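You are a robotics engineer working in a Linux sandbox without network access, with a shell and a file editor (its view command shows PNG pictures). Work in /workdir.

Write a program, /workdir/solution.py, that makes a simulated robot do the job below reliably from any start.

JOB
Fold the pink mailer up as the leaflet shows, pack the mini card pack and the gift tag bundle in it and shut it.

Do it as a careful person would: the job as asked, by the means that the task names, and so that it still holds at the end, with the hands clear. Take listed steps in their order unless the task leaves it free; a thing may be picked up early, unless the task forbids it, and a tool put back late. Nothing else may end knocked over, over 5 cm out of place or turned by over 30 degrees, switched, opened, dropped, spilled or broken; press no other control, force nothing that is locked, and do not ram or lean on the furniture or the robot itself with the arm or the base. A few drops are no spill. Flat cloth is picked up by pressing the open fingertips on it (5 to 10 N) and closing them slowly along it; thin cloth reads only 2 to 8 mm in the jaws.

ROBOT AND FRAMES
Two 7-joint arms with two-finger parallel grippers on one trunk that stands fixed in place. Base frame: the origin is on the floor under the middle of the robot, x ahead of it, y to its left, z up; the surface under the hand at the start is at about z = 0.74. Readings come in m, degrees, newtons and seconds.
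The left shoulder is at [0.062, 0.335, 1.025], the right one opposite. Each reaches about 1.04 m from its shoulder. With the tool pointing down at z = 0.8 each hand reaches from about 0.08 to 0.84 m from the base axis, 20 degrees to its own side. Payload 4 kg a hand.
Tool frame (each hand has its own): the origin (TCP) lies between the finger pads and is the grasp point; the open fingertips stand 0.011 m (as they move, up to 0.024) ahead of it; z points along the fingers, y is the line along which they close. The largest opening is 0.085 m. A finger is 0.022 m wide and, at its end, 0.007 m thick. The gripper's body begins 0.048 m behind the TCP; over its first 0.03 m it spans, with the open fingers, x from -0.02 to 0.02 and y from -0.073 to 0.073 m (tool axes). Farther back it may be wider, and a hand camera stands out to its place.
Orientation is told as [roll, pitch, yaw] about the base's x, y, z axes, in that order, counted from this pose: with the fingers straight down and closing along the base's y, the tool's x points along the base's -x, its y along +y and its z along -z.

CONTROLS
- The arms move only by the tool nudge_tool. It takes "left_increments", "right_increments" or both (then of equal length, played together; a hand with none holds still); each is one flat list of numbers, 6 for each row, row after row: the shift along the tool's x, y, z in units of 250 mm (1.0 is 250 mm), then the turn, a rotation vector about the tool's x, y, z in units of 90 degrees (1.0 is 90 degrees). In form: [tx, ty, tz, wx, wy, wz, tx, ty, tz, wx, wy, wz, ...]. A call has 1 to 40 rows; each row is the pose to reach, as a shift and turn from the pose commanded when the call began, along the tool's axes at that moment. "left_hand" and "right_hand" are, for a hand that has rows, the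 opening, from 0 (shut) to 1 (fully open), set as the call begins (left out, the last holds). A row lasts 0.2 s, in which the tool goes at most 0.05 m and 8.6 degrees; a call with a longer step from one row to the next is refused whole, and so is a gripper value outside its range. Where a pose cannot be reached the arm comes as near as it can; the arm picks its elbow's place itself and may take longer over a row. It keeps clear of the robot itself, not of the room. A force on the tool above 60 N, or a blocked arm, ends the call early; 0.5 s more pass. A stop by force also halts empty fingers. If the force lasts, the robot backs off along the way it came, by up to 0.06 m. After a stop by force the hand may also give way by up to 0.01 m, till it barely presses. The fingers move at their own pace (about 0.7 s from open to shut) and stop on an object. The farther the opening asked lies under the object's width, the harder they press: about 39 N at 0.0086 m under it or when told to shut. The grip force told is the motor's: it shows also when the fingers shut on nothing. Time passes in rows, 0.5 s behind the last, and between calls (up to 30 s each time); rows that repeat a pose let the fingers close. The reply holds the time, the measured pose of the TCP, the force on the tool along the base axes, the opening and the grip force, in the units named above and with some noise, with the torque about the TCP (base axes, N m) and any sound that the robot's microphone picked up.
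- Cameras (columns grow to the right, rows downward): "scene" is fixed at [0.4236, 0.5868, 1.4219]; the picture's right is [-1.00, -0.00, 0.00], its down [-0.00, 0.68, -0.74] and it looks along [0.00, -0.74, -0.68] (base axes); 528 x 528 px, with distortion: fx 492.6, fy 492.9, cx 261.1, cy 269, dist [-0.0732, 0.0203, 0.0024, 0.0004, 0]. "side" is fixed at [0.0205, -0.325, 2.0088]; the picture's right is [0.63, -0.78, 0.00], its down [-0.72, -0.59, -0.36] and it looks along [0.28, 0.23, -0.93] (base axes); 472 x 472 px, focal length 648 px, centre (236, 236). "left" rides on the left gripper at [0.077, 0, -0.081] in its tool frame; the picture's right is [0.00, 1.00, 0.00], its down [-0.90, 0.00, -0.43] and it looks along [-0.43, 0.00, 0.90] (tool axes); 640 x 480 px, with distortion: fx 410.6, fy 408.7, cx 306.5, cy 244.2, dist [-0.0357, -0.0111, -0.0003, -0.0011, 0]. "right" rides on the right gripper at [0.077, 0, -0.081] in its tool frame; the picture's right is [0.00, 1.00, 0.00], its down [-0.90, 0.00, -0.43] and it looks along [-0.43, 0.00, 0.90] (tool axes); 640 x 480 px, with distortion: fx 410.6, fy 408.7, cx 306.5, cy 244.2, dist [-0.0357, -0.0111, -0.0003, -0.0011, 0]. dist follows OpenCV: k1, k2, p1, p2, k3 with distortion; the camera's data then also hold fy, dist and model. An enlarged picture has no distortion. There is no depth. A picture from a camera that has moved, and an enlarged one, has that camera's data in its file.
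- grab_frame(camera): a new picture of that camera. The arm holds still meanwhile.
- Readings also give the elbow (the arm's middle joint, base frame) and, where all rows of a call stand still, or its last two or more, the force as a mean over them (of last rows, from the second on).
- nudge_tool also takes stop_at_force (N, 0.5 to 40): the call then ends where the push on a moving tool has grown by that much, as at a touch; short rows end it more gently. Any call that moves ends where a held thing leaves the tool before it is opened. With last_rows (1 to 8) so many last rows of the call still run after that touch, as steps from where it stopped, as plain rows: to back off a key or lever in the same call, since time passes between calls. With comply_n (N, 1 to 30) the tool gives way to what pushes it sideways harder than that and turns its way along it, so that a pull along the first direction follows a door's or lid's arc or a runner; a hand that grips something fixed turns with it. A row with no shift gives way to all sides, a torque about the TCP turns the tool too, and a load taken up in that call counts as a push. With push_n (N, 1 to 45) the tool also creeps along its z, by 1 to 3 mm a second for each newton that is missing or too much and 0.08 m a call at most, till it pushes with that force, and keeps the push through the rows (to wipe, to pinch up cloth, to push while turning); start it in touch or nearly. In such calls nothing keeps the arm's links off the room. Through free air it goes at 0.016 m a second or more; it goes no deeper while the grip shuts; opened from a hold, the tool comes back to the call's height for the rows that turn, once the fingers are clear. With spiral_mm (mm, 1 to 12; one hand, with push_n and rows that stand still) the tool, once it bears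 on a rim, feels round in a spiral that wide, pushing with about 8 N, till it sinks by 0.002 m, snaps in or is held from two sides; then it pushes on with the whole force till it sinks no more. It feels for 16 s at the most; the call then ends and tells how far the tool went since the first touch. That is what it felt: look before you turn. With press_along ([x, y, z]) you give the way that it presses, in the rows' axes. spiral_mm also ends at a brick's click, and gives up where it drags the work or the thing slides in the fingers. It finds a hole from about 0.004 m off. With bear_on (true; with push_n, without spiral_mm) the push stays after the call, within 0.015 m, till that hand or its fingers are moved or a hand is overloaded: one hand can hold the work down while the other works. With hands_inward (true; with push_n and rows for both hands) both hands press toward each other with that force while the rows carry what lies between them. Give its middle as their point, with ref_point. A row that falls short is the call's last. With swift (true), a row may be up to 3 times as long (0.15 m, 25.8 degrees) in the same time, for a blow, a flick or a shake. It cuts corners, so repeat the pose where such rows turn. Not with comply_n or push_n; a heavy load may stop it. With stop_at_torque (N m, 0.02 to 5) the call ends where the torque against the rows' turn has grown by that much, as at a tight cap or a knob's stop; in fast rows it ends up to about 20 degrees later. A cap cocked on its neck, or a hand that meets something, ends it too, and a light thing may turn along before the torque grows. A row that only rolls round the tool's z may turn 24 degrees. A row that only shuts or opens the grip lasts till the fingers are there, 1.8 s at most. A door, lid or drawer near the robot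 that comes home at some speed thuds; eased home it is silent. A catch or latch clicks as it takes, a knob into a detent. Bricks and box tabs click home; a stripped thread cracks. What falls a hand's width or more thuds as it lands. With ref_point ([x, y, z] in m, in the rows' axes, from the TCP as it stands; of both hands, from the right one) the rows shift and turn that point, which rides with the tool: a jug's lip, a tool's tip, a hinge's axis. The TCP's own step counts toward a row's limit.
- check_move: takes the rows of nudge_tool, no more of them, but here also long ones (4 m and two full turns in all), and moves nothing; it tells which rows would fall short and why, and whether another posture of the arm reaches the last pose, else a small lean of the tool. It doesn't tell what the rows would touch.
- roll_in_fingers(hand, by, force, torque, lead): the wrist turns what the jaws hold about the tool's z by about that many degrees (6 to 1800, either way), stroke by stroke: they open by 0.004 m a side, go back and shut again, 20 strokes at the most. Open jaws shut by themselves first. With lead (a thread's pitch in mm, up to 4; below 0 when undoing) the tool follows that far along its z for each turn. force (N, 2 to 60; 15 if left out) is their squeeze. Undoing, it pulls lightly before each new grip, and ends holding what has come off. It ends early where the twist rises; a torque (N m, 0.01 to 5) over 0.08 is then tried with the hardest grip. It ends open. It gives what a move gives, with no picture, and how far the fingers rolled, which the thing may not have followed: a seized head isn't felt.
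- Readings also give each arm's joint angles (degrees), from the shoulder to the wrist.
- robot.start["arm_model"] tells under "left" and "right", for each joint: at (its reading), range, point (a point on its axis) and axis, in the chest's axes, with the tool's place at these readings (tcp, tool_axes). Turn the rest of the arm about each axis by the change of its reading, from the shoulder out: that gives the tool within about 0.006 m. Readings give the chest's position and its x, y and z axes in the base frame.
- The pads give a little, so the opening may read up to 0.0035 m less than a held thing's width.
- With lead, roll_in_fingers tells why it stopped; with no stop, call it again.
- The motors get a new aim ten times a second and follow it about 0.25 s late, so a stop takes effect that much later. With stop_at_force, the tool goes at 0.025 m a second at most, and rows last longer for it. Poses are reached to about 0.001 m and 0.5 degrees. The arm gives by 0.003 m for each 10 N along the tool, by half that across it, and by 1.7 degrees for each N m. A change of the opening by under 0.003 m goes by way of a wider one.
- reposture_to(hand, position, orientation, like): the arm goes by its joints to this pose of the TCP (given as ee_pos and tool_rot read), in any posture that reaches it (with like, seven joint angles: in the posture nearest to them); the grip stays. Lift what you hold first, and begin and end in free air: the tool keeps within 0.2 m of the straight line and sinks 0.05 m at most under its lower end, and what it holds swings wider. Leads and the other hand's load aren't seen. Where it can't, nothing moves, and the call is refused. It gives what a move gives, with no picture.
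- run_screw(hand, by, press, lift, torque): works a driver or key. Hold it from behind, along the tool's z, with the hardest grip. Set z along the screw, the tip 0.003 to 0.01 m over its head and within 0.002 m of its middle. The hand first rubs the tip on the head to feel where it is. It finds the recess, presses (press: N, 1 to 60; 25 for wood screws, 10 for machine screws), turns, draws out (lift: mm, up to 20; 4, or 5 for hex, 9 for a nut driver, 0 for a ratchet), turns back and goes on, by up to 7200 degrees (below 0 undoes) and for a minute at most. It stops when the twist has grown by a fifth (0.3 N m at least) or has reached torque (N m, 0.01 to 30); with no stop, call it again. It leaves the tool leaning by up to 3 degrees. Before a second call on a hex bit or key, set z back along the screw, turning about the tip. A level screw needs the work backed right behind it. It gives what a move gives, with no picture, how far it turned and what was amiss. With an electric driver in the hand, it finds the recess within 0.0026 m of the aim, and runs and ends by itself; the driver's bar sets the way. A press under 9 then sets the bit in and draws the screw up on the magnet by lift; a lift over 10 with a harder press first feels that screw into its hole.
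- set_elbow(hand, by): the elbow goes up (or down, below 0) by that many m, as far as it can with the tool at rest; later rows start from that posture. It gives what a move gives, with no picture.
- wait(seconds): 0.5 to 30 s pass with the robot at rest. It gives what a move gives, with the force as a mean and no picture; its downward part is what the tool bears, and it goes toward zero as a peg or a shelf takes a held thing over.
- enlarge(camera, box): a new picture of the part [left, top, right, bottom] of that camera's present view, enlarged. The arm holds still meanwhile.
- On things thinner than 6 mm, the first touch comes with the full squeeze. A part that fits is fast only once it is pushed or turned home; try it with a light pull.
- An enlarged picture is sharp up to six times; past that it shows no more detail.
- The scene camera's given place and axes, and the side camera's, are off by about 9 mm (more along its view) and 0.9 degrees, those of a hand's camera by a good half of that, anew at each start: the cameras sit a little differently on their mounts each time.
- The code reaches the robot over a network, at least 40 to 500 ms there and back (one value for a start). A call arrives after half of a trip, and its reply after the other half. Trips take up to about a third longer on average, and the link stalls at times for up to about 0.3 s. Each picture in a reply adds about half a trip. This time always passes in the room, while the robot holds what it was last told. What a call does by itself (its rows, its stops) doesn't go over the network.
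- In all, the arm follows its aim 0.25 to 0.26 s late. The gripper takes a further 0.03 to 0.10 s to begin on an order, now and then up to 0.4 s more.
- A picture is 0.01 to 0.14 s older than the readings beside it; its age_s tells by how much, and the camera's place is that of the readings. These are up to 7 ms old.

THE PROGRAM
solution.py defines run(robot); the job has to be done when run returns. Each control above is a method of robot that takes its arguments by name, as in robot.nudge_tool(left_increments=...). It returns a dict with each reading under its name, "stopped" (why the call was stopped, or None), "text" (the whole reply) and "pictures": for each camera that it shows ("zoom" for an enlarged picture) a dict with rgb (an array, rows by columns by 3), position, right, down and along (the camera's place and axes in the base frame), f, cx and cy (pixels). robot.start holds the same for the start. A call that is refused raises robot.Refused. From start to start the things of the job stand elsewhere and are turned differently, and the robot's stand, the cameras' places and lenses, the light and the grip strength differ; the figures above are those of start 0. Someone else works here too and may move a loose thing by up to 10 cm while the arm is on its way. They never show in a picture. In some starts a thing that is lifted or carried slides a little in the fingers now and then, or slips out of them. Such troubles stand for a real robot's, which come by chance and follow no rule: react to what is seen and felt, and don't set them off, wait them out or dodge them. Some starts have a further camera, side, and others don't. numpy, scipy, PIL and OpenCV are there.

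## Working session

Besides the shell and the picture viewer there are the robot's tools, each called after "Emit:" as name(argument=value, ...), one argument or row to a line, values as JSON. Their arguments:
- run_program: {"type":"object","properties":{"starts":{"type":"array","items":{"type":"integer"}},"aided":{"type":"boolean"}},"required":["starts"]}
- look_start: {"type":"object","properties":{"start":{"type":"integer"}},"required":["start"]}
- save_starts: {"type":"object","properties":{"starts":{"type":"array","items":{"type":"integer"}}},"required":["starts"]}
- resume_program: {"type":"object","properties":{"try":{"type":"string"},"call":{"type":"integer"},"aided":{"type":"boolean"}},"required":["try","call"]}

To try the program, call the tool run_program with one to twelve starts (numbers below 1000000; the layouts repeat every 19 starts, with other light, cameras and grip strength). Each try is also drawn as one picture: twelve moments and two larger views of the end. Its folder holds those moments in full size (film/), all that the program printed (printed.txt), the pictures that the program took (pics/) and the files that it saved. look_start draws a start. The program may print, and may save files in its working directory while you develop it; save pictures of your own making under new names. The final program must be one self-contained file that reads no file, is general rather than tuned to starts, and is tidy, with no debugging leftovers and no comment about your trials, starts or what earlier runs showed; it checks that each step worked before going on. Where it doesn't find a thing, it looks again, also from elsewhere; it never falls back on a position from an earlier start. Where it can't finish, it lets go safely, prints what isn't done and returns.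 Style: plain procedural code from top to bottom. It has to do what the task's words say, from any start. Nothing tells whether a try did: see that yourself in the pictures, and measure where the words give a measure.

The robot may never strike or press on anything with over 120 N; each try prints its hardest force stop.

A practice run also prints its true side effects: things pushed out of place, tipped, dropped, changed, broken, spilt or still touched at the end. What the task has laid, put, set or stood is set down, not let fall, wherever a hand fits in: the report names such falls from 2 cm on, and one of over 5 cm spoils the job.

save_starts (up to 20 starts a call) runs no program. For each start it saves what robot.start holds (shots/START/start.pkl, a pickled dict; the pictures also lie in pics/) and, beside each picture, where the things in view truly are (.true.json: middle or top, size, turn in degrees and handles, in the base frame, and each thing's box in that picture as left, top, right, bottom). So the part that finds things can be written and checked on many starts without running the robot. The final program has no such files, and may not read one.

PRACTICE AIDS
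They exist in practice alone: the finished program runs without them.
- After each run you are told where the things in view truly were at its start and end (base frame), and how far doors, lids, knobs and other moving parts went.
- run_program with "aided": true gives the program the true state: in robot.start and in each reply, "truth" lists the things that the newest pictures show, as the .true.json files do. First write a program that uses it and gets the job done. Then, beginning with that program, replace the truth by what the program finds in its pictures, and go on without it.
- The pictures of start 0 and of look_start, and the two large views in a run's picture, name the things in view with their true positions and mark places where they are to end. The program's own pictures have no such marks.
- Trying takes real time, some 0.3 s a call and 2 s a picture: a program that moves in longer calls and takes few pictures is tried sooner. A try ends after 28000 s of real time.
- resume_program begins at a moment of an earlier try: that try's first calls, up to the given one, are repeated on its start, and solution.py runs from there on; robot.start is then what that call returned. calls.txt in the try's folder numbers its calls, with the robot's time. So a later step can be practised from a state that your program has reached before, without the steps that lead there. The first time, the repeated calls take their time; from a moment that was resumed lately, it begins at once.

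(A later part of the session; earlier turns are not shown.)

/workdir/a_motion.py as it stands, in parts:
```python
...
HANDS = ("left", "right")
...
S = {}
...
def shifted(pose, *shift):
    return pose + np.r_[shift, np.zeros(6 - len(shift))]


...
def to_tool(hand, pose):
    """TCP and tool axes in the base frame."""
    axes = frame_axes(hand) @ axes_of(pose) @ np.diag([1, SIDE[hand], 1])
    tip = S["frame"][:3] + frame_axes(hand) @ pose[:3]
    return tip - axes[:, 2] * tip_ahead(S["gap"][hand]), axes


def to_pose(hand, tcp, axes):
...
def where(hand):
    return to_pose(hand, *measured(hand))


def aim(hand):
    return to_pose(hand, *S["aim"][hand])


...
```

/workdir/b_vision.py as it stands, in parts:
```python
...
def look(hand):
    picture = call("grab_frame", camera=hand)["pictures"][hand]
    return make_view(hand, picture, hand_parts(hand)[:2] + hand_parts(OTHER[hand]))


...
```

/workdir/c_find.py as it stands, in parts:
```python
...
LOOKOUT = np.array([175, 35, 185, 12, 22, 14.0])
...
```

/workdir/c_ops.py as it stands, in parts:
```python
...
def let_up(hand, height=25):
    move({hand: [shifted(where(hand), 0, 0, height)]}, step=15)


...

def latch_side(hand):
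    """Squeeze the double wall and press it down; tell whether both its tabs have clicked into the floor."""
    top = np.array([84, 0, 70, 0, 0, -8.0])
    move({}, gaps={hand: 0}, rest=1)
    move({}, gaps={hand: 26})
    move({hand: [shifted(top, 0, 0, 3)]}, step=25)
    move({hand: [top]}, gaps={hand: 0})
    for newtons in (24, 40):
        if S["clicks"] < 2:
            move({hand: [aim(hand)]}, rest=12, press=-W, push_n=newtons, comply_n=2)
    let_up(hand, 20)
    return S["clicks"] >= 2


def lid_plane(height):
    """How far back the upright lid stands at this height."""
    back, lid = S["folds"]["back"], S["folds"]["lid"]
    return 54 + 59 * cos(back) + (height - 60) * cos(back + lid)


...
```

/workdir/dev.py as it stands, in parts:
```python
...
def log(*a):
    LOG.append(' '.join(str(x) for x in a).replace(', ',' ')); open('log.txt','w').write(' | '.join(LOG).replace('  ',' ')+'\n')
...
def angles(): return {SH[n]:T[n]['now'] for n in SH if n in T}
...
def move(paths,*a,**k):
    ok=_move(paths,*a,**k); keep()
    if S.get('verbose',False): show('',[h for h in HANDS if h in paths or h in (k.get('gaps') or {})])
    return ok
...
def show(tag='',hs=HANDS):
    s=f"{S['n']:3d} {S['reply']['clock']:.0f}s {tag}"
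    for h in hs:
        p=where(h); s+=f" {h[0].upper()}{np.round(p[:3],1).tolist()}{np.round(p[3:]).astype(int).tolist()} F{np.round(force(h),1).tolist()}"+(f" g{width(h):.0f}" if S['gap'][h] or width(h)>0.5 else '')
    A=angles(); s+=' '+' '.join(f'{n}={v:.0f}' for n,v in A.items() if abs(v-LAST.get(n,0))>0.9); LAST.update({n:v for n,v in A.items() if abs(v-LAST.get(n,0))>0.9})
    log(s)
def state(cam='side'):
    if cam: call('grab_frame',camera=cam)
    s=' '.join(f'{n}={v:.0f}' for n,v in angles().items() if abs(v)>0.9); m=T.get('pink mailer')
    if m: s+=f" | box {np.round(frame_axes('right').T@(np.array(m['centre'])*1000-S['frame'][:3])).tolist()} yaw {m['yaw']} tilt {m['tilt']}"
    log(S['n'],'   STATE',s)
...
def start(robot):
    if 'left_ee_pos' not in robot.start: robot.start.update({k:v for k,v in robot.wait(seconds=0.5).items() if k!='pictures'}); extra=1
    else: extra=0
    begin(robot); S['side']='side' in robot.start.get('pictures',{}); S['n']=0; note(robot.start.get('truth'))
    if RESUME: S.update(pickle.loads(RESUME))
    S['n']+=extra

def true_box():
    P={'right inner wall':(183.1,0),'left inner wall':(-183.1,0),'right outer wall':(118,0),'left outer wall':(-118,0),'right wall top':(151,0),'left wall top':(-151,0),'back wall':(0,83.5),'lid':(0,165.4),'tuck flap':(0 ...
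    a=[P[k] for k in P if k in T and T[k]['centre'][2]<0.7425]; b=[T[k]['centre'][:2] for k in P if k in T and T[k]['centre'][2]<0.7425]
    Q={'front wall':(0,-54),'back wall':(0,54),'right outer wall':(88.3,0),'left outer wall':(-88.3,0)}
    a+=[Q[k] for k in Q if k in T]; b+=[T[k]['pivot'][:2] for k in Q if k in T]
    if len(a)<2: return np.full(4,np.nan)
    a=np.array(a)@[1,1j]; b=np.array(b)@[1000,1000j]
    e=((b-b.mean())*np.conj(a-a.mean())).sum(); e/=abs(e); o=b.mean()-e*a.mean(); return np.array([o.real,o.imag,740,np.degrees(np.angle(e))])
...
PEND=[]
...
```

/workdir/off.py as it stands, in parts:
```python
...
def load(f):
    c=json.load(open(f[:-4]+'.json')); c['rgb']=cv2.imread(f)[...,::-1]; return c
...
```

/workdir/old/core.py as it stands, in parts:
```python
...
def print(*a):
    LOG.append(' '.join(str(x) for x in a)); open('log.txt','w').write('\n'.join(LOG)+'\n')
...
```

```bash
cd /workdir; cat runs/083*/log.txt | tr '|' '\n'
```

```text
182  STATE F=87 B=86 Lfe=88 Lbe=87 Lw=1 Rfe=88 Rbe=88 Rw=1 
 box [-0.0 -0.0 2.0] yaw -91.0 tilt 0 
 true [465.  16.3 740. -90.8] [465.  16. 740. -90.7] 
 183 348s L[232.2 0.7 26.6][0 25 0] F[-0.5 -0.5 0.5] F=87 B=86 Lfe=88 Li=22 Rfe=88 Rbe=88 Rw=1 
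 184 352s L[140.6 1.2 72.9][0 30 -6] F[1.1 -0.6 0.5] Lbe=87 Lo=44 Lt=9 Li=40 Lw=1 
 185 353s L[157.5 1.5 63.5][0 28 -6] F[1.2 0.1 0.6] g44 Lo=47 
 186 358s L[84.4 0.0 20.6][0 0 -8] F[-2.8 0.1 0.3] g44 Lfe=89 Lbe=90 Lo=89 Lt=96 Li=58 
 187 359s L[85.3 1.2 21.3][0 0 -8] F[-0.6 0.6 3.2] g9 Lo=90 Lt=70 Li=110 
 188  STATE F=87 B=85 Lfe=90 Lbe=90 Lo=90 Lt=71 Li=110 Lw=1 Rfe=88 Rbe=88 
 box [-0.0 -0.0 2.0] yaw -91.0 tilt 0 
 9.1 
 189 360s L[85.6 0.3 19.6][0 0 -8] F[0.0 0.9 -0.2] g26 Lt=74 Li=105 
 190 361s L[84.7 -0.1 74.6][0 0 -8] F[0.6 0.2 0.1] g26 
 191  STATE F=87 B=85 Lfe=90 Lbe=90 Lo=90 Lt=74 Li=105 Lw=1 Rfe=88 Rbe=88 
 box [-0.0 -0.0 2.0] yaw -91.0 tilt 0 
 192 363s L[83.7 0.8 70.9][0 0 -8] F[-0.5 -0.3 0.1] 
  ! 193 ['heard: click click'] 
 193 366s L[82.0 0.9 62.1][0 0 -7] F[-0.7 1.0 23.4] Lt=94 Li=87 
 194  STATE F=87 B=85 Lfe=90 Lbe=90 Lo=90 Lt=94 Li=87 Lw=1 Rfe=88 Rbe=88 
 box [-0.0 -0.0 2.0] yaw -91.0 tilt 0 
 2 
 195 368s L[84.6 -1.3 81.8][0 0 -7] F[0.6 0.2 -0.3] Lt=92 
 196  STATE F=87 B=85 Lfe=89 Lbe=89 Lo=90 Lt=92 Li=87 Lw=1 Rfe=88 Rbe=88 
 box [-0.0 -0.0 2.0] yaw -91.0 tilt 0 
 true [465.  16.2 740. -90.8] 
 197 370s L[174.6 34.9 184.5][12 22 14] F[-0.1 0.2 -0.2] g85 
 rosi.l DONE
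```

```bash
cd /workdir && cat > e.py <<'EOF'
def run(robot):
    start(robot); S['gap']={'left':0,'right':0}; hand='left'
    state('scene'); log('true',true_box().round(1),S['box'].round(1)); S['verbose']=True; show(); log(robot.start.get('text','')[:0])
    for newtons in (24, 40):
        if S["clicks"] < 2:
            move({hand: [aim(hand)]}, rest=12, press=-W, push_n=newtons, comply_n=2); state('scene'); log(S['clicks'])
    let_up(hand, 20); state('scene'); log('true',true_box().round(1))
    move({hand:[LOOKOUT]},gaps={hand:85},rest=1); look(hand)
    log(*PEND,'DONE')
EOF
./mkr
```

```text
(no output)
```

Emit:
resume_program(
  try="082_start310",
  call=189,
  aided=true,
)

```text
start 310: the program ran to its end; ended at 374 s after 9 calls; force stops 0; side effects: card mailer front is still touched; picture: runs/084_start310/film.png
truly, at the start (base frame, m): pink mailer middle [0.567, 0.046, 0.741], turned 148.0 degrees; mini card pack middle [0.531, 0.316, 0.749], turned -36.0 degrees; pink mailer inside top [0.565, 0.042, 0.743], turned 148.0 degrees; gift tag bundle middle [0.65, -0.243, 0.749], turned -145.0 degrees; pink mailer left lid wing middle [0.561, -0.147, 0.741], turned to 0.0 degrees (shut 90.0, open 0.0); pink mailer tuck flap middle [0.437, -0.16, 0.741], turned to -0.0 degrees (shut 90.0, open 0.0); pink mailer lid middle [0.478, -0.094, 0.741], turned to -0.0 degrees (shut 90.0, open 0.0); pink mailer left back ear middle [0.615, -0.082, 0.741], turned to 0.0 degrees (shut 90.0, open 0.0); pink mailer right front ear middle [0.519, 0.173, 0.741], turned to -0.0 degrees (shut 90.0, open 0.0); pink mailer back wall middle [0.522, -0.025, 0.741], turned to -0.0 degrees (shut 90.0, open 0.0); pink mailer right inner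 wall middle [0.413, 0.144, 0.741], turned to 0.0 degrees (shut 90.0, open 0.0); pink mailer right wall top middle [0.44, 0.126, 0.741], turned to 0.0 degrees (shut 90.0, open 0.0); pink mailer right lid wing middle [0.395, -0.042, 0.741], turned to 0.0 degrees (shut 90.0, open 0.0); pink mailer right outer wall middle [0.468, 0.109, 0.741], turned to -0.0 degrees (shut 90.0, open 0.0); pink mailer front wall middle [0.612, 0.116, 0.741], turned to 0.0 degrees (shut 90.0, open 0.0); pink mailer left outer wall middle [0.667, -0.018, 0.741], turned to -0.0 degrees (shut 90.0, open 0.0)
truly, at the end (base frame, m): pink mailer middle [0.465, 0.016, 0.742], turned -91.0 degrees; mini card pack middle [0.525, 0.393, 0.749], turned -35.0 degrees; pink mailer inside top [0.469, 0.016, 0.743], turned -91.0 degrees; gift tag bundle middle [0.638, -0.389, 0.749], turned -145.0 degrees; pink mailer right front ear middle [0.432, -0.069, 0.771], turned to 87.6 degrees (shut 90.0, open 0.0); pink mailer front wall middle [0.41, 0.017, 0.771], turned to 87.3 degrees (shut 90.0, open 0.0); pink mailer right back ear middle [0.496, -0.07, 0.772], turned to 88.0 degrees (shut 90.0, open 0.0); pink mailer right outer wall middle [0.463, -0.102, 0.742], turned to 0.4 degrees (shut 90.0, open 0.0); pink mailer left lid wing middle [0.529, 0.114, 0.853], turned to 1.4 degrees (shut 90.0, open 0.0); pink mailer back wall middle [0.522, 0.016, 0.771], turned to 85.0 degrees (shut 90.0, open 0.0); pink mailer right wall top middle [0.463, -0.134, 0.742], turned to 0.2 degrees (shut 90.0, open 0.0); pink mailer left front ear middle [0.435, 0.102, 0.771], turned to 89.5 degrees (shut 90.0, open 0.0); pink mailer lid middle [0.528, 0.016, 0.853], turned to 0.6 degrees (shut 90.0, open 0.0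); pink mailer right lid wing middle [0.526, -0.083, 0.853], turned to 1.2 degrees (shut 90.0, open 0.0); pink mailer left inner wall middle [0.466, 0.098, 0.774], turned to 108.6 degrees (shut 90.0, open 0.0); pink mailer left wall top middle [0.466, 0.102, 0.802], turned to 69.6 degrees (shut 90.0, open 0.0)
truly, parts that move: pink mailer left lid wing turns from 90 (shut) to 0 (open) degrees: 0 at the start, 0 to 1.4 on the way, 1.4 at the end; pink mailer tuck flap turns from 90 (shut) to 0 (open) degrees: -0 at the start, -0 to -0 on the way, -0 at the end; pink mailer lid turns from 90 (shut) to 0 (open) degrees: -0 at the start, -0 to 0.9 on the way, 0.6 at the end; pink mailer left back ear turns from 90 (shut) to 0 (open) degrees: 0 at the start, 0 to 89.7 on the way, 89.5 at the end; pink mailer right front ear turns from 90 (shut) to 0 (open) degrees: -0 at the start, -0 to 87.7 on the way, 87.6 at the end; pink mailer back wall turns from 90 (shut) to 0 (open) degrees: -0 at the start, -0 to 86 on the way, 85 at the end; pink mailer right inner wall turns from 90 (shut) to 0 (open) degrees: 0 at the start, 0 to 0 on the way, 0 at the end; pink mailer right wall top turns from 90 (shut) to 0 (open) degrees: 0 at the start, 0 to 0.2 on the way, 0.2 at the end
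```

```bash
cd /workdir; cat runs/084*/log.txt | tr '|' '\n'
```

```text
182  STATE F=87 B=85 Lfe=90 Lbe=90 Lo=90 Lt=70 Li=109 Lw=1 Rfe=88 Rbe=88 
 box [-0.0 -0.0 2.0] yaw -91.0 tilt 0 
 true [464.9 16.3 740. -90.7] [465.  16. 740. -90.7] 
 182 364s L[83.6 -0.8 71.7][0 0 -8] F[-0.2 0.6 -0.3] R[38.1 -56.0 36.7][89 25 -3] F[-1.1 0.2 -1.3] g3 F=87 B=85 Lfe=90 Lbe=90 Lo=90 Lt=70 Li=109 Lw=1 Rfe=88 Rbe=88 
 
 183 367s L[83.2 0.2 64.3][0 0 -7] F[1.6 0.4 23.4] 
 184  STATE F=87 B=85 Lfe=90 Lbe=90 Lo=90 Lt=70 Li=108 Lw=1 Rfe=88 Rbe=88 
 box [-0.0 -0.0 2.0] yaw -91.0 tilt 0 
 0 
 185 370s L[83.0 -0.2 63.3][-1 -1 -4] F[0.3 2.4 41.3] Lt=70 Li=108 
 186  STATE F=87 B=85 Lfe=90 Lbe=90 Lo=90 Lt=70 Li=108 Lw=1 Rfe=88 Rbe=88 
 box [-0.0 -0.0 2.0] yaw -91.0 tilt 0 
 0 
 187 372s L[87.9 -3.9 83.4][-1 -1 -3] F[0.1 1.1 0.9] 
 188  STATE F=87 B=85 Lfe=90 Lbe=90 Lo=90 Lt=70 Li=109 Lw=1 Rfe=88 Rbe=88 
 box [-0.0 -0.0 2.0] yaw -91.0 tilt 0 
 true [464.9 16.3 740. -90.7] 
 189 374s L[175.0 34.4 185.4][12 22 14] F[-0.2 -0.4 0.7] g85 Rw=1 
 DONE
```

```bash
cd /workdir && cat > t23.py <<'EOF'
import sys
exec(open('off.py').read())
for d in sorted(glob.glob('runs/0[4-8]*_start*')):
    try: tr=pickle.load(open(d+'/trace.pkl','rb'))
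    except Exception as e: continue
    seen={}
    for t in tr: seen.setdefault(t['n'],t)
    for n,t in seen.items():
        for h in HANDS:
            S['frame']=t['frame']; S['gap']={k:max(0,t['gap'][k]) for k in HANDS}
            p=to_pose(h,*t['tool'][h]); c=h[0].upper()
            if abs(t['gap'][h]-44)<1.5 and abs(p[0]-85)<3 and abs(p[2]-20)<2 and abs(p[3])<3 and 'A' in t and c+'t' in t['A']:
                s=f"{d[5:]:13s} {c}{n}"
                for m in (n+1,n+2,n+5):
                    if m in seen:
                        A=seen[m]['A']; s+=f" | {A.get(c+'o',-99):.1f} {A.get(c+'t',-99):.1f} s{sum(A.get(c+k,-99) for k in 'oti')-270:.1f}"
                        if m==n+1: s+=f" g{seen[m]['gap'][h]:.1f} B{A.get('B',0):.0f} F{A.get('F',0):.0f}"
                print(s)
EOF
python3 t23.py
```

```text
047_start5    L154 | 89.9 70.5 s0.0 g8.9 B85 F87 | 89.7 74.3 s-1.3 | 90.4 84.1 s-0.3
047_start5    R183 | 90.1 70.1 s0.2 g9.3 B0 F87 | 89.7 73.5 s-1.3 | 90.4 89.1 s0.8
048_start10   L172 | 90.0 70.8 s0.1 g9.0 B85 F87 | 89.7 73.7 s-1.3 | 90.4 92.4 s0.9
048_start10   R201 | 89.9 70.9 s0.0 g9.2 B0 F87 | 89.7 73.0 s-1.3 | 90.4 85.6 s0.8
048_start16   L182 | 0.0 -0.1 s-270.0 g0.2 B0 F0 | 0.0 -0.1 s-270.0 | 0.0 -0.1 s-270.0
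048_start16   R211 | 0.0 -0.1 s-270.0 g0.0 B-0 F0 | 0.0 -0.1 s-270.0 | 0.0 -0.0 s-269.9
048_start5    L151 | 90.0 69.7 s0.1 g9.2 B85 F87 | 89.8 69.5 s-1.6 | 89.8 70.0 s-1.8
048_start5    R180 | 90.0 70.3 s0.1 g9.5 B0 F86 | 89.7 74.0 s-1.3 | 90.4 87.9 s0.7
050_start0    L181 | 6.2 2.8 s-179.2 g3.1 B84 F87 | 6.2 2.8 s-182.3 | 6.2 2.8 s-182.3
050_start16   L184 | 5.1 3.6 s-179.7 g3.1 B84 F87 | 5.1 3.6 s-179.8 | 5.1 3.6 s-179.8
050_start2    L167 | -0.0 0.8 s-223.7 g3.1 B84 F87 | -0.0 0.8 s-223.7 | 0.1 0.8 s-223.6
050_start3    L184 | 1.7 1.7 s-214.5 g3.0 B85 F87 | 1.7 1.7 s-214.5 | 1.7 1.7 s-214.6
050_start8    L188 | 0.0 1.5 s-219.6 g3.5 B85 F87 | 0.0 1.5 s-219.6 | 0.1 1.5 s-219.5
051_start0    L192 | 89.9 70.6 s0.0 g9.2 B84 F87 | 89.7 73.3 s-1.3 | 90.4 90.9 s0.8
051_start0    R227 | 90.1 69.9 s0.2 g9.5 B0 F87 | 89.8 72.1 s-1.3 | 89.5 93.1 s-1.2
051_start2    L168 | 89.9 70.4 s0.0 g9.1 B85 F87 | 89.7 74.5 s-1.3 | 90.4 92.0 s0.8
051_start2    R203 | 90.0 70.4 s0.1 g9.0 B0 F87 | 89.7 74.6 s-1.2 | 90.4 91.7 s0.8
051_start3    L185 | 90.0 69.8 s0.0 g9.0 B85 F87 | 89.7 75.0 s-1.2 | 90.4 92.7 s0.8
051_start3    R220 | 90.0 71.0 s0.2 g9.5 B0 F87 | 89.7 74.1 s-1.3 | 90.4 94.0 s0.8
051_start8    L182 | 90.0 70.9 s0.2 g9.3 B86 F87 | 89.7 74.5 s-1.3 | 90.4 91.5 s0.9
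051_start8    R217 | 89.9 70.8 s0.0 g9.4 B0 F87 | 89.7 75.6 s-1.3 | 90.4 94.0 s0.9
054_start101  L185 | 89.9 70.7 s0.0 g9.8 B85 F87 | 89.7 74.2 s-1.3 | 90.4 93.9 s0.8
054_start101  R220 | 89.9 70.5 s0.0 g9.7 B0 F87 | 89.7 74.6 s-1.3 | 90.4 94.0 s0.9
054_start102  L199 | 89.9 70.9 s0.0 g9.0 B85 F87 | 89.7 74.5 s-1.2 | 90.4 88.6 s0.8
054_start102  R234 | 89.9 70.3 s0.0 g9.8 B0 F87 | 89.7 74.6 s-1.2 | 90.4 93.7 s0.8
054_start104  L178 | 90.0 68.9 s0.1 g9.2 B86 F86 | 89.7 74.1 s-1.2 | 90.4 91.1 s0.8
054_start104  R213 | 89.9 70.5 s0.0 g9.0 B0 F87 | 89.7 73.4 s-1.3 | 90.4 89.4 s0.9
054_start107  L175 | 89.9 70.9 s0.0 g9.0 B86 F87 | 89.6 76.4 s-1.3 | 90.4 91.1 s0.8
054_start107  R210 | 89.9 70.5 s0.0 g9.4 B0 F87 | 89.7 75.3 s-1.2 | 90.4 94.0 s0.8
054_start108  L182 | 90.0 70.5 s0.1 g9.4 B86 F87 | 89.7 74.6 s-1.2 | 90.4 89.2 s0.8
054_start108  R217 | 90.0 70.2 s0.1 g9.3 B0 F87 | 89.7 74.7 s-1.2 | 90.4 94.0 s0.9
054_start109  L192 | 89.9 70.9 s0.0 g9.3 B86 F87 | 89.7 74.5 s-1.2 | 90.4 93.9 s0.8
054_start109  R227 | 89.9 70.8 s0.0 g9.2 B0 F87 | 89.7 74.3 s-1.2 | 90.3 89.8 s0.8
054_start110  L180 | 90.0 71.1 s0.1 g9.3 B85 F87 | 89.7 74.3 s-1.3 | 90.4 92.3 s0.9
054_start110  R215 | 89.9 70.2 s0.0 g9.5 B0 F87 | 89.7 73.4 s-1.2 | 90.4 91.6 s0.9
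054_start112  L164 | 90.0 70.8 s0.1 g9.3 B85 F87 | 89.7 74.7 s-1.2 | 90.4 90.7 s0.9
054_start112  R199 | 90.0 69.2 s0.1 g9.1 B0 F86 | 89.8 69.4 s-1.5 | 89.8 70.0 s-1.7
059_start115  L189 | 90.0 70.8 s0.1 g9.2 B85 F87 | 89.7 74.0 s-1.3 | 90.4 92.5 s0.8
059_start115  R224 | 90.5 55.9 s-0.2 g9.3 B0 F87 | 90.1 48.5 s-10.1 | 54.3 31.0 s-95.5
059_start118  L161 | 90.0 69.7 s0.1 g9.2 B84 F87 | 89.8 69.5 s-1.6 | 89.8 70.0 s-1.8
059_start118  R205 | 90.0 69.9 s0.1 g9.0 B0 F87 | 89.8 69.5 s-1.6 | 89.8 70.0 s-1.8
059_start119  L161 | 89.9 70.5 s0.0 g9.4 B86 F87 | 89.7 75.5 s-1.2 | 90.4 93.5 s0.9
059_start119  R196 | 90.0 69.9 s0.1 g9.3 B0 F87 | 89.7 74.7 s-1.2 | 90.4 93.9 s0.8
059_start120  L211 | 90.0 70.2 s0.1 g9.1 B85 F87 | 89.7 74.6 s-1.2 | 90.4 93.5 s0.9
059_start120  R246 | 90.0 70.3 s0.1 g9.4 B0 F87 | 89.7 74.1 s-1.2 | 90.3 91.3 s0.8
059_start125  L189 | 90.0 71.2 s0.1 g9.2 B85 F87 | 89.7 73.9 s-1.3 | 90.4 93.4 s0.8
059_start130  R220 | 89.9 70.6 s0.0 g9.1 B0 F87 | 89.7 73.8 s-1.2 | 90.4 92.6 s0.9
059_start131  L164 | 90.0 70.4 s0.1 g9.3 B84 F87 | 89.7 73.1 s-1.3 | 90.4 91.0 s0.9
059_start131  R199 | 90.0 69.9 s0.1 g9.0 B0 F87 | 89.8 72.1 s-1.2 | 90.4 88.8 s0.8
059_start132  L175 | 90.0 68.3 s0.1 g9.3 B86 F86 | 89.7 69.7 s-3.5 | 89.6 70.7 s-3.8
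059_start132  R228 | 90.0 70.4 s0.1 g9.2 B0 F87 | 89.7 73.5 s-1.2 | 90.4 93.9 s0.8
061_start3    R228 | 90.0 70.1 s0.1 g9.5 B0 F87 | 90.3 77.1 s0.6 | 89.6 80.2 s-1.2
062_start3    R228 | 90.5 54.5 s-0.8 g9.6 B0 F87 | 90.4 60.5 s0.0 | 90.4 60.6 s0.0
067_start3    R291 | 90.1 66.4 s0.0 g9.0 B87 F87 | 88.8 64.7 s-16.7 | 52.6 44.4 s-97.1
083_start310  L186 | 90.0 70.5 s0.1 g9.1 B85 F87 | 90.0 70.6 s0.2 | 89.7 74.3 s-1.2
```

```bash
cd /workdir && for r in 061 062; do echo == $r; awk '/^def run\(robot\)/{f=1} f' runs/${r}_start3/solution.py | tail -25; cat runs/${r}_start3/log.txt | tr '|' '\n' | cut -c1-150 | tail -22; done
```

```text
== 061
def run(robot):
    start(robot); hand='right'; S['verbose']=True
    show('start')
    spiral = [at((u, 0, w), 0, out, -8, y=22) for u, w, out in
              ((87, 83, 18), (76, 81, 18), (67, 76, 18), (60, 66, 18), (56, 55, 15), (55, 42, 10), (58, 29, 5), (63, 20, 0))]
    for p in [under_side(75, 84, 22, 44)] + spiral:
        move({hand:[p]},step=10)
    move({}, gaps={hand: 0}, rest=1)
    move({hand: [aim(hand)]}, rest=8, press=-W, push_n=24)
    move({hand: [aim(hand)]}, rest=8, press=-W, push_n=36)
    move({}, gaps={hand: 26})
    state('scene')
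219 416s start L[40.4 -54.4 35.8][90 25 -3] F[1.2 0.1 -0.2] g3 R[160.3 0.2 64.1][0 28 -6] F[0.6 0.6 -0.5] g44 F=87 Lfe=89 Lbe=89 Lo=90 Lt=91 Li=89 Rfe
 220 417s R[142.0 -0.2 72.7][0 22 -7] F[0.0 0.4 1.4] g44 Ro=60 Ri=40 
 221 418s R[110.6 0.4 77.3][0 18 -8] F[0.7 -0.5 1.4] g44 Ro=86 Rt=9 Ri=35 
 222 420s R[100.8 0.3 74.1][0 18 -8] F[1.5 -0.0 0.3] g44 Ro=90 Rt=12 Ri=38 
 223 421s R[91.1 0.1 70.4][0 18 -8] F[2.0 0.8 2.9] g45 Rfe=90 Rt=16 Ri=47 
 224 422s R[83.5 -0.1 60.8][0 18 -8] F[1.9 0.3 2.2] g46 Rt=36 Ri=52 
 225 423s R[79.2 -0.7 50.7][0 15 -8] F[0.0 0.2 2.4] g46 Rt=60 Ri=50 
 226 424s R[79.6 -0.8 38.7][0 10 -8] F[0.3 -0.9 1.6] g45 Ro=88 Rt=78 Ri=48 
 227 425s R[81.7 -0.6 27.6][0 5 -8] F[-0.7 0.4 2.2] g45 Rbe=89 Rt=90 Ri=50 
 228 426s R[87.5 -0.6 20.8][0 0 -8] F[-1.7 0.1 0.5] g45 Rfe=89 Rt=93 Ri=58 
 229 427s R[89.2 -0.4 20.7][0 0 -8] F[2.7 0.6 2.4] g10 Ro=90 Rt=70 Ri=110 
 230 430s R[89.1 -0.1 19.6][0 0 -8] F[6.8 -4.3 23.2] g10 Rt=77 Ri=103 
  ! 231 ['heard: click click'] 
 231 433s R[88.9 1.8 4.0][0 0 -8] F[6.9 -3.6 34.1] g10 B=85 Rt=80 Ri=100 
 232 435s R[88.0 2.1 1.1][0 -1 -8] F[7.7 -0.0 28.5] g30 Ri=99 
 233  STATE F=87 B=85 Lfe=89 Lbe=89 Lo=90 Lt=91 Li=89 Rfe=90 Rbe=89 Ro=90 Rt=80 Ri=99 
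 box [5.0 2.0 2.0] yaw -89.0 tilt 0
== 062
def run(robot):
    start(robot); hand='right'; S['verbose']=True
    S['box'][1]-=3.5; use_frame(S['box'])
    show('start')
    spiral = [at((u, 0, w), 0, out, -8, y=22) for u, w, out in
              ((90, 112, 18), (62, 106, 18), (42, 85, 18), (40, 62, 15), (50, 45, 10), (60, 35, 5), (63, 20, 0))]
    for p in [under_side(75, 100, 22, 44), under_side(90, 105, 20, 44)] + spiral:
        move({hand:[p]},step=10)
    astride=np.array([85, 0, 20, 0, 0, -8.0])
    for i in range(3):
        move({}, gaps={hand: 0}, rest=1)
        move({hand: [aim(hand)]}, rest=6, press=-W, push_n=38)
        move({hand: [astride]}, gaps={hand: 26})
    state('scene')
219 416s start L[43.9 -54.4 35.8][90 25 -3] F[1.2 0.1 -0.2] g3 R[156.8 0.2 64.1][0 28 -6] F[0.6 0.6 -0.5] g44 F=87 Lfe=89 Lbe=89 Lo=90 Lt=91 Li=89 Rfe
 220 418s R[147.7 -0.1 86.7][0 22 -7] F[0.8 0.3 0.5] g44 Ro=56 Rt=9 Ri=35 
 221 419s R[121.2 0.9 95.5][0 20 -8] F[-0.3 0.3 0.5] g44 Ro=70 
 222 420s R[114.4 0.6 105.6][0 18 -8] F[1.2 -0.2 0.0] g44 Ro=72 
 223 422s R[85.6 0.2 98.8][0 18 -8] F[0.6 -0.2 -0.1] g44 Ro=85 Rt=10 Ri=38 
 224 423s R[65.6 -0.1 78.0][0 18 -8] F[1.5 0.5 0.9] g44 Ro=90 Rt=17 Ri=53 
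 225 424s R[66.5 1.1 56.6][0 15 -8] F[3.6 0.1 3.6] g46 Rfe=94 Rbe=92 Rt=23 Ri=74 
 226 425s R[73.8 0.1 40.6][0 10 -8] F[-0.8 0.3 1.4] g43 Rfe=90 Rt=22 Ri=102 
 227 426s R[83.8 -0.1 32.9][0 6 -8] F[-4.1 0.2 0.4] g44 Rbe=89 Ro=87 Rt=18 Ri=122 
 228 428s R[87.2 -0.6 20.2][0 0 -8] F[-1.5 -0.2 1.6] g44 Rbe=90 Ro=90 Rt=21 Ri=135 
 229 429s R[87.5 -0.5 18.7][0 0 -8] F[-3.1 0.8 0.2] g10 Rt=54 Ri=124 
 230 432s R[86.8 2.3 5.0][0 0 -9] F[1.9 -2.8 25.6] g9 B=85 Rt=60 Ri=119 
 231 433s R[86.9 -3.6 19.3][0 0 -7] F[-1.0 -0.5 -0.9] g26 Rt=47 Ri=121 
 232 435s R[87.0 -3.7 19.2][0 0 -7] F[0.5 0.1 -0.4] g9 Rt=58 
 233 437s R[85.1 1.5 4.7][0 0 -8] F[5.6 -5.1 26.5] g10 Rt=61 Ri=119 
 234 439s R[86.7 -4.5 20.6][0 0 -8] F[-0.4 0.0 1.5] g27 Rt=47 
 235 440s R[87.1 -4.5 20.0][0 0 -8] F[-1.3 1.2 1.0] g9 Rt=57 Ri=122 
 236 442s R[85.1 2.1 4.9][0 0 -9] F[5.3 -3.1 25.4] g10 Rt=61 Ri=119 
 237 444s R[87.7 -3.3 20.1][0 0 -7] F[-1.4 0.4 0.0] g27 Rt=49 
 238  STATE F=87 Lfe=89 Lbe=89 Lo=90 Lt=91 Li=89 Rfe=90 Rbe=90 Ro=90 Rt=49 Ri=119 Rw=3 
 box [2.0 2.0 2.0] yaw -89.0 tilt 1
```

```bash
cd /workdir && cp -r c_ops.py old/c_ops_v2.py && python3 - <<'EOF'
s=open('/workdir/c_ops.py').read()
old='''    """Squeeze the double wall and press it down; tell whether both its tabs have clicked into the floor."""
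    top = np.array([84, 0, 70, 0, 0, -8.0])
    move({}, gaps={hand: 0}, rest=1)
    move({}, gaps={hand: 26})
'''
new='''    """Squeeze the double wall, draw its tabs into their slots and press it down; tell whether both have clicked."""
    top = np.array([84, 0, 70, 0, 0, -8.0])
    move({}, gaps={hand: 0}, rest=1)
    astride_wall = aim(hand)
    move({hand: [shifted(astride_wall, 0, 0, -7)]}, step=2.5, rest=2)
    move({hand: [astride_wall]}, gaps={hand: 26}, rest=0)
'''
assert old in s
open('/workdir/c_ops.py','w').write(s.replace(old,new))
EOF
cat > e.py <<'EOF'
def pa(h):
    A=angles(); c=h[0].upper(); log('    ',[A.get(c+k) for k in 'oti'],'sum',round(sum(A.get(c+k,0) for k in 'oti')-270,1),'clicks',S['clicks'])
def run(robot):
    start(robot); S['gap']={'left':0,'right':0}; hand='left'
    state('scene'); log('true',true_box().round(1),S['box'].round(1)); S['verbose']=True; show(); pa(hand)
    top = np.array([84, 0, 70, 0, 0, -8.0]); a=aim(hand)
    for d in (2,4,6,8):
        move({hand: [shifted(a,0,0,-d)]}, rest=1); pa(hand)
    move({}, gaps={hand: 26}); pa(hand)
    move({hand: [shifted(top, 0, 0, 3)]}, step=25); pa(hand)
    move({hand: [top]}, gaps={hand: 0})
    for newtons in (24, 40):
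        if S["clicks"] < 2:
            move({hand: [aim(hand)]}, rest=12, press=-W, push_n=newtons, comply_n=2); pa(hand)
    let_up(hand, 20); state('scene'); pa(hand)
    log(*PEND,'DONE')
EOF
./mkr
```

```text
(no output)
```

Emit:
resume_program(
  try="082_start310",
  call=186,
  aided=true,
)

```text
start 310: the program ran to its end; ended at 376 s after 12 calls; force stops 0; side effects: card mailer front is still touched; picture: runs/085_start310/film.png
truly, at the start (base frame, m): pink mailer middle [0.567, 0.046, 0.741], turned 148.0 degrees; mini card pack middle [0.531, 0.316, 0.749], turned -36.0 degrees; pink mailer inside top [0.565, 0.042, 0.743], turned 148.0 degrees; gift tag bundle middle [0.65, -0.243, 0.749], turned -145.0 degrees; pink mailer left lid wing middle [0.561, -0.147, 0.741], turned to 0.0 degrees (shut 90.0, open 0.0); pink mailer tuck flap middle [0.437, -0.16, 0.741], turned to -0.0 degrees (shut 90.0, open 0.0); pink mailer lid middle [0.478, -0.094, 0.741], turned to -0.0 degrees (shut 90.0, open 0.0); pink mailer left back ear middle [0.615, -0.082, 0.741], turned to 0.0 degrees (shut 90.0, open 0.0); pink mailer right front ear middle [0.519, 0.173, 0.741], turned to -0.0 degrees (shut 90.0, open 0.0); pink mailer back wall middle [0.522, -0.025, 0.741], turned to -0.0 degrees (shut 90.0, open 0.0); pink mailer right inner wall middle [0.413, 0.144, 0.741], turned to 0.0 degrees (shut 90.0, open 0.0); pink mailer right wall top middle [0.44, 0.126, 0.741], turned to 0.0 degrees (shut 90.0, open 0.0); pink mailer right lid wing middle [0.395, -0.042, 0.741], turned to 0.0 degrees (shut 90.0, open 0.0); pink mailer right outer wall middle [0.468, 0.109, 0.741], turned to -0.0 degrees (shut 90.0, open 0.0); pink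 mailer front wall middle [0.612, 0.116, 0.741], turned to 0.0 degrees (shut 90.0, open 0.0); pink mailer left outer wall middle [0.667, -0.018, 0.741], turned to -0.0 degrees (shut 90.0, open 0.0)
truly, at the end (base frame, m): pink mailer middle [0.465, 0.016, 0.742], turned -91.0 degrees; mini card pack middle [0.525, 0.393, 0.749], turned -35.0 degrees; pink mailer inside top [0.469, 0.016, 0.743], turned -91.0 degrees; gift tag bundle middle [0.638, -0.389, 0.749], turned -145.0 degrees; pink mailer left inner wall middle [0.466, 0.125, 0.801], turned to 63.9 degrees (shut 90.0, open 0.0); pink mailer right front ear middle [0.432, -0.069, 0.771], turned to 87.6 degrees (shut 90.0, open 0.0); pink mailer front wall middle [0.409, 0.017, 0.771], turned to 87.3 degrees (shut 90.0, open 0.0); pink mailer left lid wing middle [0.528, 0.114, 0.853], turned to 1.4 degrees (shut 90.0, open 0.0); pink mailer left wall top middle [0.467, 0.149, 0.784], turned to 45.4 degrees (shut 90.0, open 0.0); pink mailer left front ear middle [0.434, 0.102, 0.771], turned to 88.0 degrees (shut 90.0, open 0.0); pink mailer left back ear middle [0.499, 0.102, 0.771], turned to 87.2 degrees (shut 90.0, open 0.0); pink mailer left outer wall middle [0.466, 0.127, 0.761], turned to 40.8 degrees (shut 90.0, open 0.0); pink mailer right back ear middle [0.496, -0.07, 0.772], turned to 88.0 degrees (shut 90.0, open 0.0); pink mailer right outer wall middle [0.463, -0.102, 0.742], turned to 0.4 degrees (shut 90.0, open 0.0); pink mailer lid middle [0.527, 0.015, 0.853], turned to 0.6 degrees (shut 90.0, open 0.0); pink mailer back wall middle [0.521, 0.015, 0.771], turned to 85.3 degrees (shut 90.0, open 0.0)
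truly, parts that move: pink mailer left lid wing turns from 90 (shut) to 0 (open) degrees: 0 at the start, 0 to 1.4 on the way, 1.4 at the end; pink mailer tuck flap turns from 90 (shut) to 0 (open) degrees: -0 at the start, -0 to -0 on the way, -0 at the end; pink mailer lid turns from 90 (shut) to 0 (open) degrees: -0 at the start, -0 to 0.9 on the way, 0.6 at the end; pink mailer left back ear turns from 90 (shut) to 0 (open) degrees: 0 at the start, 0 to 103.1 on the way, 87.2 at the end; pink mailer right front ear turns from 90 (shut) to 0 (open) degrees: -0 at the start, -0 to 87.7 on the way, 87.6 at the end; pink mailer back wall turns from 90 (shut) to 0 (open) degrees: -0 at the start, -0 to 86 on the way, 85.3 at the end; pink mailer right inner wall turns from 90 (shut) to 0 (open) degrees: 0 at the start, 0 to 0 on the way, 0 at the end; pink mailer right wall top turns from 90 (shut) to 0 (open) degrees: 0 at the start, 0 to 0.2 on the way, 0.2 at the end
```

```bash
cd /workdir; cat runs/085*/log.txt | tr '|' '\n'
```

```text
182  STATE F=87 B=85 Lfe=90 Lbe=90 Lo=90 Lt=69 Li=111 Lw=1 Rfe=88 Rbe=88 
 box [-0.0 -0.0 2.0] yaw -91.0 tilt 0 
 true [464.9 16.3 740. -90.7] [465.  16. 740. -90.7] 
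 182 359s L[85.4 -1.2 21.9][0 0 -8] F[0.6 0.7 3.8] g9 R[38.4 -56.1 36.6][89 25 -3] F[-0.5 -0.0 -1.3] g3 F=87 B=85 Lfe=90 Lbe=90 Lo=90 Lt=69 Li=111 Lw=1 Rfe=88 Rbe=88 
   [90.2 69.1 110.9] sum 0.2 clicks 0 
 183 361s L[85.4 -1.2 21.9][0 0 -8] F[2.3 0.5 7.6] g9 
   [90.3 69.1 110.9] sum 0.3 clicks 0 
 184 362s L[85.3 -1.1 21.9][0 0 -8] F[2.2 -0.3 11.2] g9 
   [90.3 69.1 110.9] sum 0.3 clicks 0 
 185 363s L[85.3 -1.1 21.9][0 0 -8] F[2.9 -2.0 16.1] g9 
   [90.3 69.1 110.9] sum 0.3 clicks 0 
 186 364s L[85.3 -1.1 21.9][0 0 -8] F[4.2 -2.7 20.0] g9 
   [90.3 69.2 110.9] sum 0.4 clicks 0 
 187 365s L[85.0 -1.3 12.7][0 0 -8] F[0.2 0.3 0.3] g26 Li=109 
   [89.9 69.4 109.4] sum -1.3 clicks 0 
 188 367s L[83.8 0.4 72.0][0 0 -8] F[-0.6 -0.2 0.7] g26 
   [89.9 69.4 109.3] sum -1.4 clicks 0 
 189 368s L[83.6 0.3 68.3][0 0 -8] F[0.4 0.6 0.1] Lfe=88 Lbe=87 Lo=40 Lt=51 Li=69 
 190 371s L[80.3 0.9 63.6][0 1 -7] F[-0.3 0.4 24.2] Lfe=91 Lbe=94 Lo=42 Lt=48 Li=75 
   [41.8 48.4 75.0] sum -104.8 clicks 0 
 191 374s L[78.6 0.8 62.7][0 2 -4] F[-0.7 1.5 38.7] Lfe=101 Lbe=103 Lo=44 Lt=43 Li=80 
   [43.7 42.9 80.4] sum -103.0 clicks 0 
 192 376s L[83.6 -3.3 81.5][0 1 -3] F[0.3 -0.7 0.9] Lfe=88 Lbe=87 Lo=41 Lt=45 Li=64 
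 193  STATE F=87 B=85 Lfe=88 Lbe=87 Lo=41 Lt=45 Li=64 Lw=1 Rfe=88 Rbe=88 
 box [-0.0 -0.0 2.0] yaw -91.0 tilt 0 
   [40.8 45.4 63.9] sum -119.9 clicks 0 
 DONE
```

```bash
cd /workdir && cat > e.py <<'EOF'
def pa(h):
    A=angles(); c=h[0].upper(); log('    ',[A.get(c+k) for k in 'oti'],'sum',round(sum(A.get(c+k,0) for k in 'oti')-270,1),'clicks',S['clicks'],'grip',S['reply'][h+'_finger_force'])
def run(robot):
    start(robot); S['gap']={'left':44,'right':0}; hand='left'
    state('scene'); log('true',true_box().round(1),S['box'].round(1)); S['verbose']=True; show(); pa(hand)
    top = np.array([84, 0, 70, 0, 0, -8.0]); a=np.array([85,0,20,0,0,-8.])
    move({hand:[a]}, gaps={hand: 5}, rest=3); pa(hand)
    for d in (3,6,9,12):
        move({hand: [shifted(a,0,0,-d)]}, rest=1); pa(hand)
    move({hand:[shifted(a,0,0,-6)]}, gaps={hand: 26}); pa(hand)
    move({hand: [shifted(top, 0, 0, 3)]}, step=25); pa(hand)
    move({hand: [top]}, gaps={hand: 0})
    for newtons in (24, 40):
        if S["clicks"] < 2:
            move({hand: [aim(hand)]}, rest=12, press=-W, push_n=newtons, comply_n=2); pa(hand)
    let_up(hand, 20); state('scene'); pa(hand)
    log(*PEND,'DONE')
EOF
./mkr
```

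```text
(no output)
```

Emit:
resume_program(
  try="082_start310",
  call=185,
  aided=true,
)

```text
start 310: the program ran to its end; ended at 369 s after 11 calls; force stops 0; side effects: card mailer front is still touched; picture: runs/086_start310/film.png
truly, at the start (base frame, m): pink mailer middle [0.567, 0.046, 0.741], turned 148.0 degrees; mini card pack middle [0.531, 0.316, 0.749], turned -36.0 degrees; pink mailer inside top [0.565, 0.042, 0.743], turned 148.0 degrees; gift tag bundle middle [0.65, -0.243, 0.749], turned -145.0 degrees; pink mailer left lid wing middle [0.561, -0.147, 0.741], turned to 0.0 degrees (shut 90.0, open 0.0); pink mailer tuck flap middle [0.437, -0.16, 0.741], turned to -0.0 degrees (shut 90.0, open 0.0); pink mailer lid middle [0.478, -0.094, 0.741], turned to -0.0 degrees (shut 90.0, open 0.0); pink mailer left back ear middle [0.615, -0.082, 0.741], turned to 0.0 degrees (shut 90.0, open 0.0); pink mailer right front ear middle [0.519, 0.173, 0.741], turned to -0.0 degrees (shut 90.0, open 0.0); pink mailer back wall middle [0.522, -0.025, 0.741], turned to -0.0 degrees (shut 90.0, open 0.0); pink mailer right inner wall middle [0.413, 0.144, 0.741], turned to 0.0 degrees (shut 90.0, open 0.0); pink mailer right wall top middle [0.44, 0.126, 0.741], turned to 0.0 degrees (shut 90.0, open 0.0); pink mailer right lid wing middle [0.395, -0.042, 0.741], turned to 0.0 degrees (shut 90.0, open 0.0); pink mailer right outer wall middle [0.468, 0.109, 0.741], turned to -0.0 degrees (shut 90.0, open 0.0); pink mailer front wall middle [0.612, 0.116, 0.741], turned to 0.0 degrees (shut 90.0, open 0.0); pink mailer left outer wall middle [0.667, -0.018, 0.741], turned to -0.0 degrees (shut 90.0, open 0.0)
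truly, at the end (base frame, m): pink mailer middle [0.465, 0.017, 0.742], turned -91.0 degrees; mini card pack middle [0.525, 0.393, 0.749], turned -35.0 degrees; pink mailer inside top [0.469, 0.016, 0.743], turned -91.0 degrees; gift tag bundle middle [0.638, -0.389, 0.749], turned -145.0 degrees; pink mailer left wall top middle [0.466, 0.102, 0.801], turned to 80.6 degrees (shut 90.0, open 0.0); pink mailer right front ear middle [0.432, -0.069, 0.771], turned to 87.6 degrees (shut 90.0, open 0.0); pink mailer front wall middle [0.409, 0.017, 0.771], turned to 87.2 degrees (shut 90.0, open 0.0); pink mailer left lid wing middle [0.529, 0.114, 0.853], turned to 1.4 degrees (shut 90.0, open 0.0); pink mailer left inner wall middle [0.466, 0.098, 0.773], turned to 98.6 degrees (shut 90.0, open 0.0); pink mailer left outer wall middle [0.466, 0.105, 0.771], turned to 89.6 degrees (shut 90.0, open 0.0); pink mailer left front ear middle [0.434, 0.102, 0.771], turned to 89.5 degrees (shut 90.0, open 0.0); pink mailer left back ear middle [0.499, 0.101, 0.772], turned to 89.4 degrees (shut 90.0, open 0.0); pink mailer right back ear middle [0.497, -0.07, 0.772], turned to 88.0 degrees (shut 90.0, open 0.0); pink mailer right outer wall middle [0.463, -0.101, 0.742], turned to 0.4 degrees (shut 90.0, open 0.0); pink mailer lid middle [0.528, 0.016, 0.853], turned to 0.7 degrees (shut 90.0, open 0.0); pink mailer back wall middle [0.522, 0.016, 0.771], turned to 85.0 degrees (shut 90.0, open 0.0)
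truly, parts that move: pink mailer left lid wing turns from 90 (shut) to 0 (open) degrees: 0 at the start, 0 to 1.4 on the way, 1.4 at the end; pink mailer tuck flap turns from 90 (shut) to 0 (open) degrees: -0 at the start, -0 to -0 on the way, -0 at the end; pink mailer lid turns from 90 (shut) to 0 (open) degrees: -0 at the start, -0 to 0.9 on the way, 0.7 at the end; pink mailer left back ear turns from 90 (shut) to 0 (open) degrees: 0 at the start, 0 to 89.7 on the way, 89.4 at the end; pink mailer right front ear turns from 90 (shut) to 0 (open) degrees: -0 at the start, -0 to 87.7 on the way, 87.6 at the end; pink mailer back wall turns from 90 (shut) to 0 (open) degrees: -0 at the start, -0 to 86 on the way, 85 at the end; pink mailer right inner wall turns from 90 (shut) to 0 (open) degrees: 0 at the start, 0 to 0 on the way, 0 at the end; pink mailer right wall top turns from 90 (shut) to 0 (open) degrees: 0 at the start, 0 to 0.2 on the way, 0.2 at the end
```

```bash
cd /workdir; cat runs/086*/log.txt | tr '|' '\n'
```

```text
182  STATE F=87 B=85 Lfe=89 Lbe=90 Lo=89 Lt=95 Li=57 Lw=1 Rfe=88 Rbe=88 
 box [-1.0 -0.0 2.0] yaw -91.0 tilt 0 
 true [465.  17. 740. -90.8] [465.  16. 740. -90.7] 
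 182 358s L[83.3 -1.3 21.6][0 0 -8] F[-1.4 0.5 1.5] g44 R[37.8 -56.0 36.6][89 25 -3] F[-2.2 0.2 -1.1] g3 F=87 B=85 Lfe=89 Lbe=90 Lo=89 Lt=95 Li=57 Lw=1 Rfe=88 Rbe=88 
   [88.7 95.1 57.3] sum -28.9 clicks 0 grip 0.8 
 183 360s L[86.0 0.4 20.9][0 0 -8] F[-0.6 -0.8 4.7] g9 Lo=90 Lt=71 Li=109 
   [90.0 71.1 109.0] sum 0.1 clicks 0 grip 16.5 
 184 361s L[85.9 0.4 20.9][0 0 -8] F[0.5 -2.1 11.9] g9 
   [90.0 71.3 108.8] sum 0.1 clicks 0 grip 16.7 
 185 362s L[85.8 0.4 20.5][0 0 -8] F[1.7 -3.6 17.6] g9 Lt=74 Li=106 
   [90.2 74.1 106.1] sum 0.4 clicks 0 grip 16.9 
  ! 186 ['heard: click click'] 
 186 363s L[85.6 0.5 19.8][0 0 -8] F[1.2 -4.6 21.0] g9 Lt=80 Li=100 
   [90.1 80.3 100.1] sum 0.5 clicks 2 grip 17.4 
 187 364s L[85.5 0.8 17.5][0 0 -8] F[0.8 -4.4 20.6] g9 
   [90.1 80.3 100.1] sum 0.5 clicks 2 grip 17.8 
 188 365s L[86.1 0.5 12.9][0 0 -8] F[0.1 -0.5 0.5] g26 Li=99 
   [89.6 80.6 98.6] sum -1.2 clicks 2 grip 0.0 
 189 366s L[85.4 0.3 72.8][0 0 -8] F[-0.2 0.6 -0.2] g26 
   [89.6 80.6 98.6] sum -1.2 clicks 2 grip 0.3 
 190 368s L[84.9 0.3 68.9][0 0 -8] F[0.3 0.4 0.9] 
 191 369s L[86.5 1.1 88.4][0 0 -8] F[0.3 -0.5 1.0] 
 192  STATE F=87 B=85 Lfe=90 Lbe=89 Lo=90 Lt=81 Li=99 Lw=1 Rfe=88 Rbe=88 
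 box [-0.0 -0.0 2.0] yaw -91.0 tilt 0 
   [89.6 80.6 98.6] sum -1.2 clicks 2 grip 34.7 
 DONE
```

```bash
cd /workdir && python3 - <<'EOF'
s=open('/workdir/old/c_ops_v2.py').read()
a=s.index('def latch_side'); b=s.index('def lid_plane')
new='''def latch_side(hand):
    """Stroke the double wall's tabs into their slots and press it home; tell whether both tabs have clicked."""
    top = np.array([84, 0, 70, 0, 0, -8.0])
    move({}, gaps={hand: 5}, rest=3)
    move({hand: [shifted(aim(hand), 0, 0, -11)]}, step=2, rest=2)
    move({}, gaps={hand: 26})
    move({hand: [shifted(top, 0, 0, 3)]}, step=25)
    move({hand: [top]}, gaps={hand: 0})
    for newtons in (24, 40):
        move({hand: [aim(hand)]}, rest=12, press=-W, push_n=newtons, comply_n=2)
        if S["clicks"] >= 2:
            break
    let_up(hand, 20)
    return S["clicks"] >= 2


'''
open('/workdir/c_ops.py','w').write(s[:a]+new+s[b:])
EOF
cat > e.py <<'EOF'
def pa(h):
    A=angles(); c=h[0].upper(); log('    ',[A.get(c+k) for k in 'oti'],'sum',round(sum(A.get(c+k,0) for k in 'oti')-270,1),'clicks',S['clicks'],'grip',S['reply'][h+'_finger_force'])
def run(robot):
    start(robot); S['gap']={'left':0,'right':0}; hand='left'
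    S['aim'][hand]=to_tool(hand,np.r_[where(hand)[:2],20,where(hand)[3:]])
    state('scene'); log('true',true_box().round(1),S['box'].round(1)); S['verbose']=True; show(); pa(hand)
    log(latch_side(hand)); state('scene'); pa(hand)
    log(*PEND,'DONE')
EOF
./mkr
```

```text
(no output)
```

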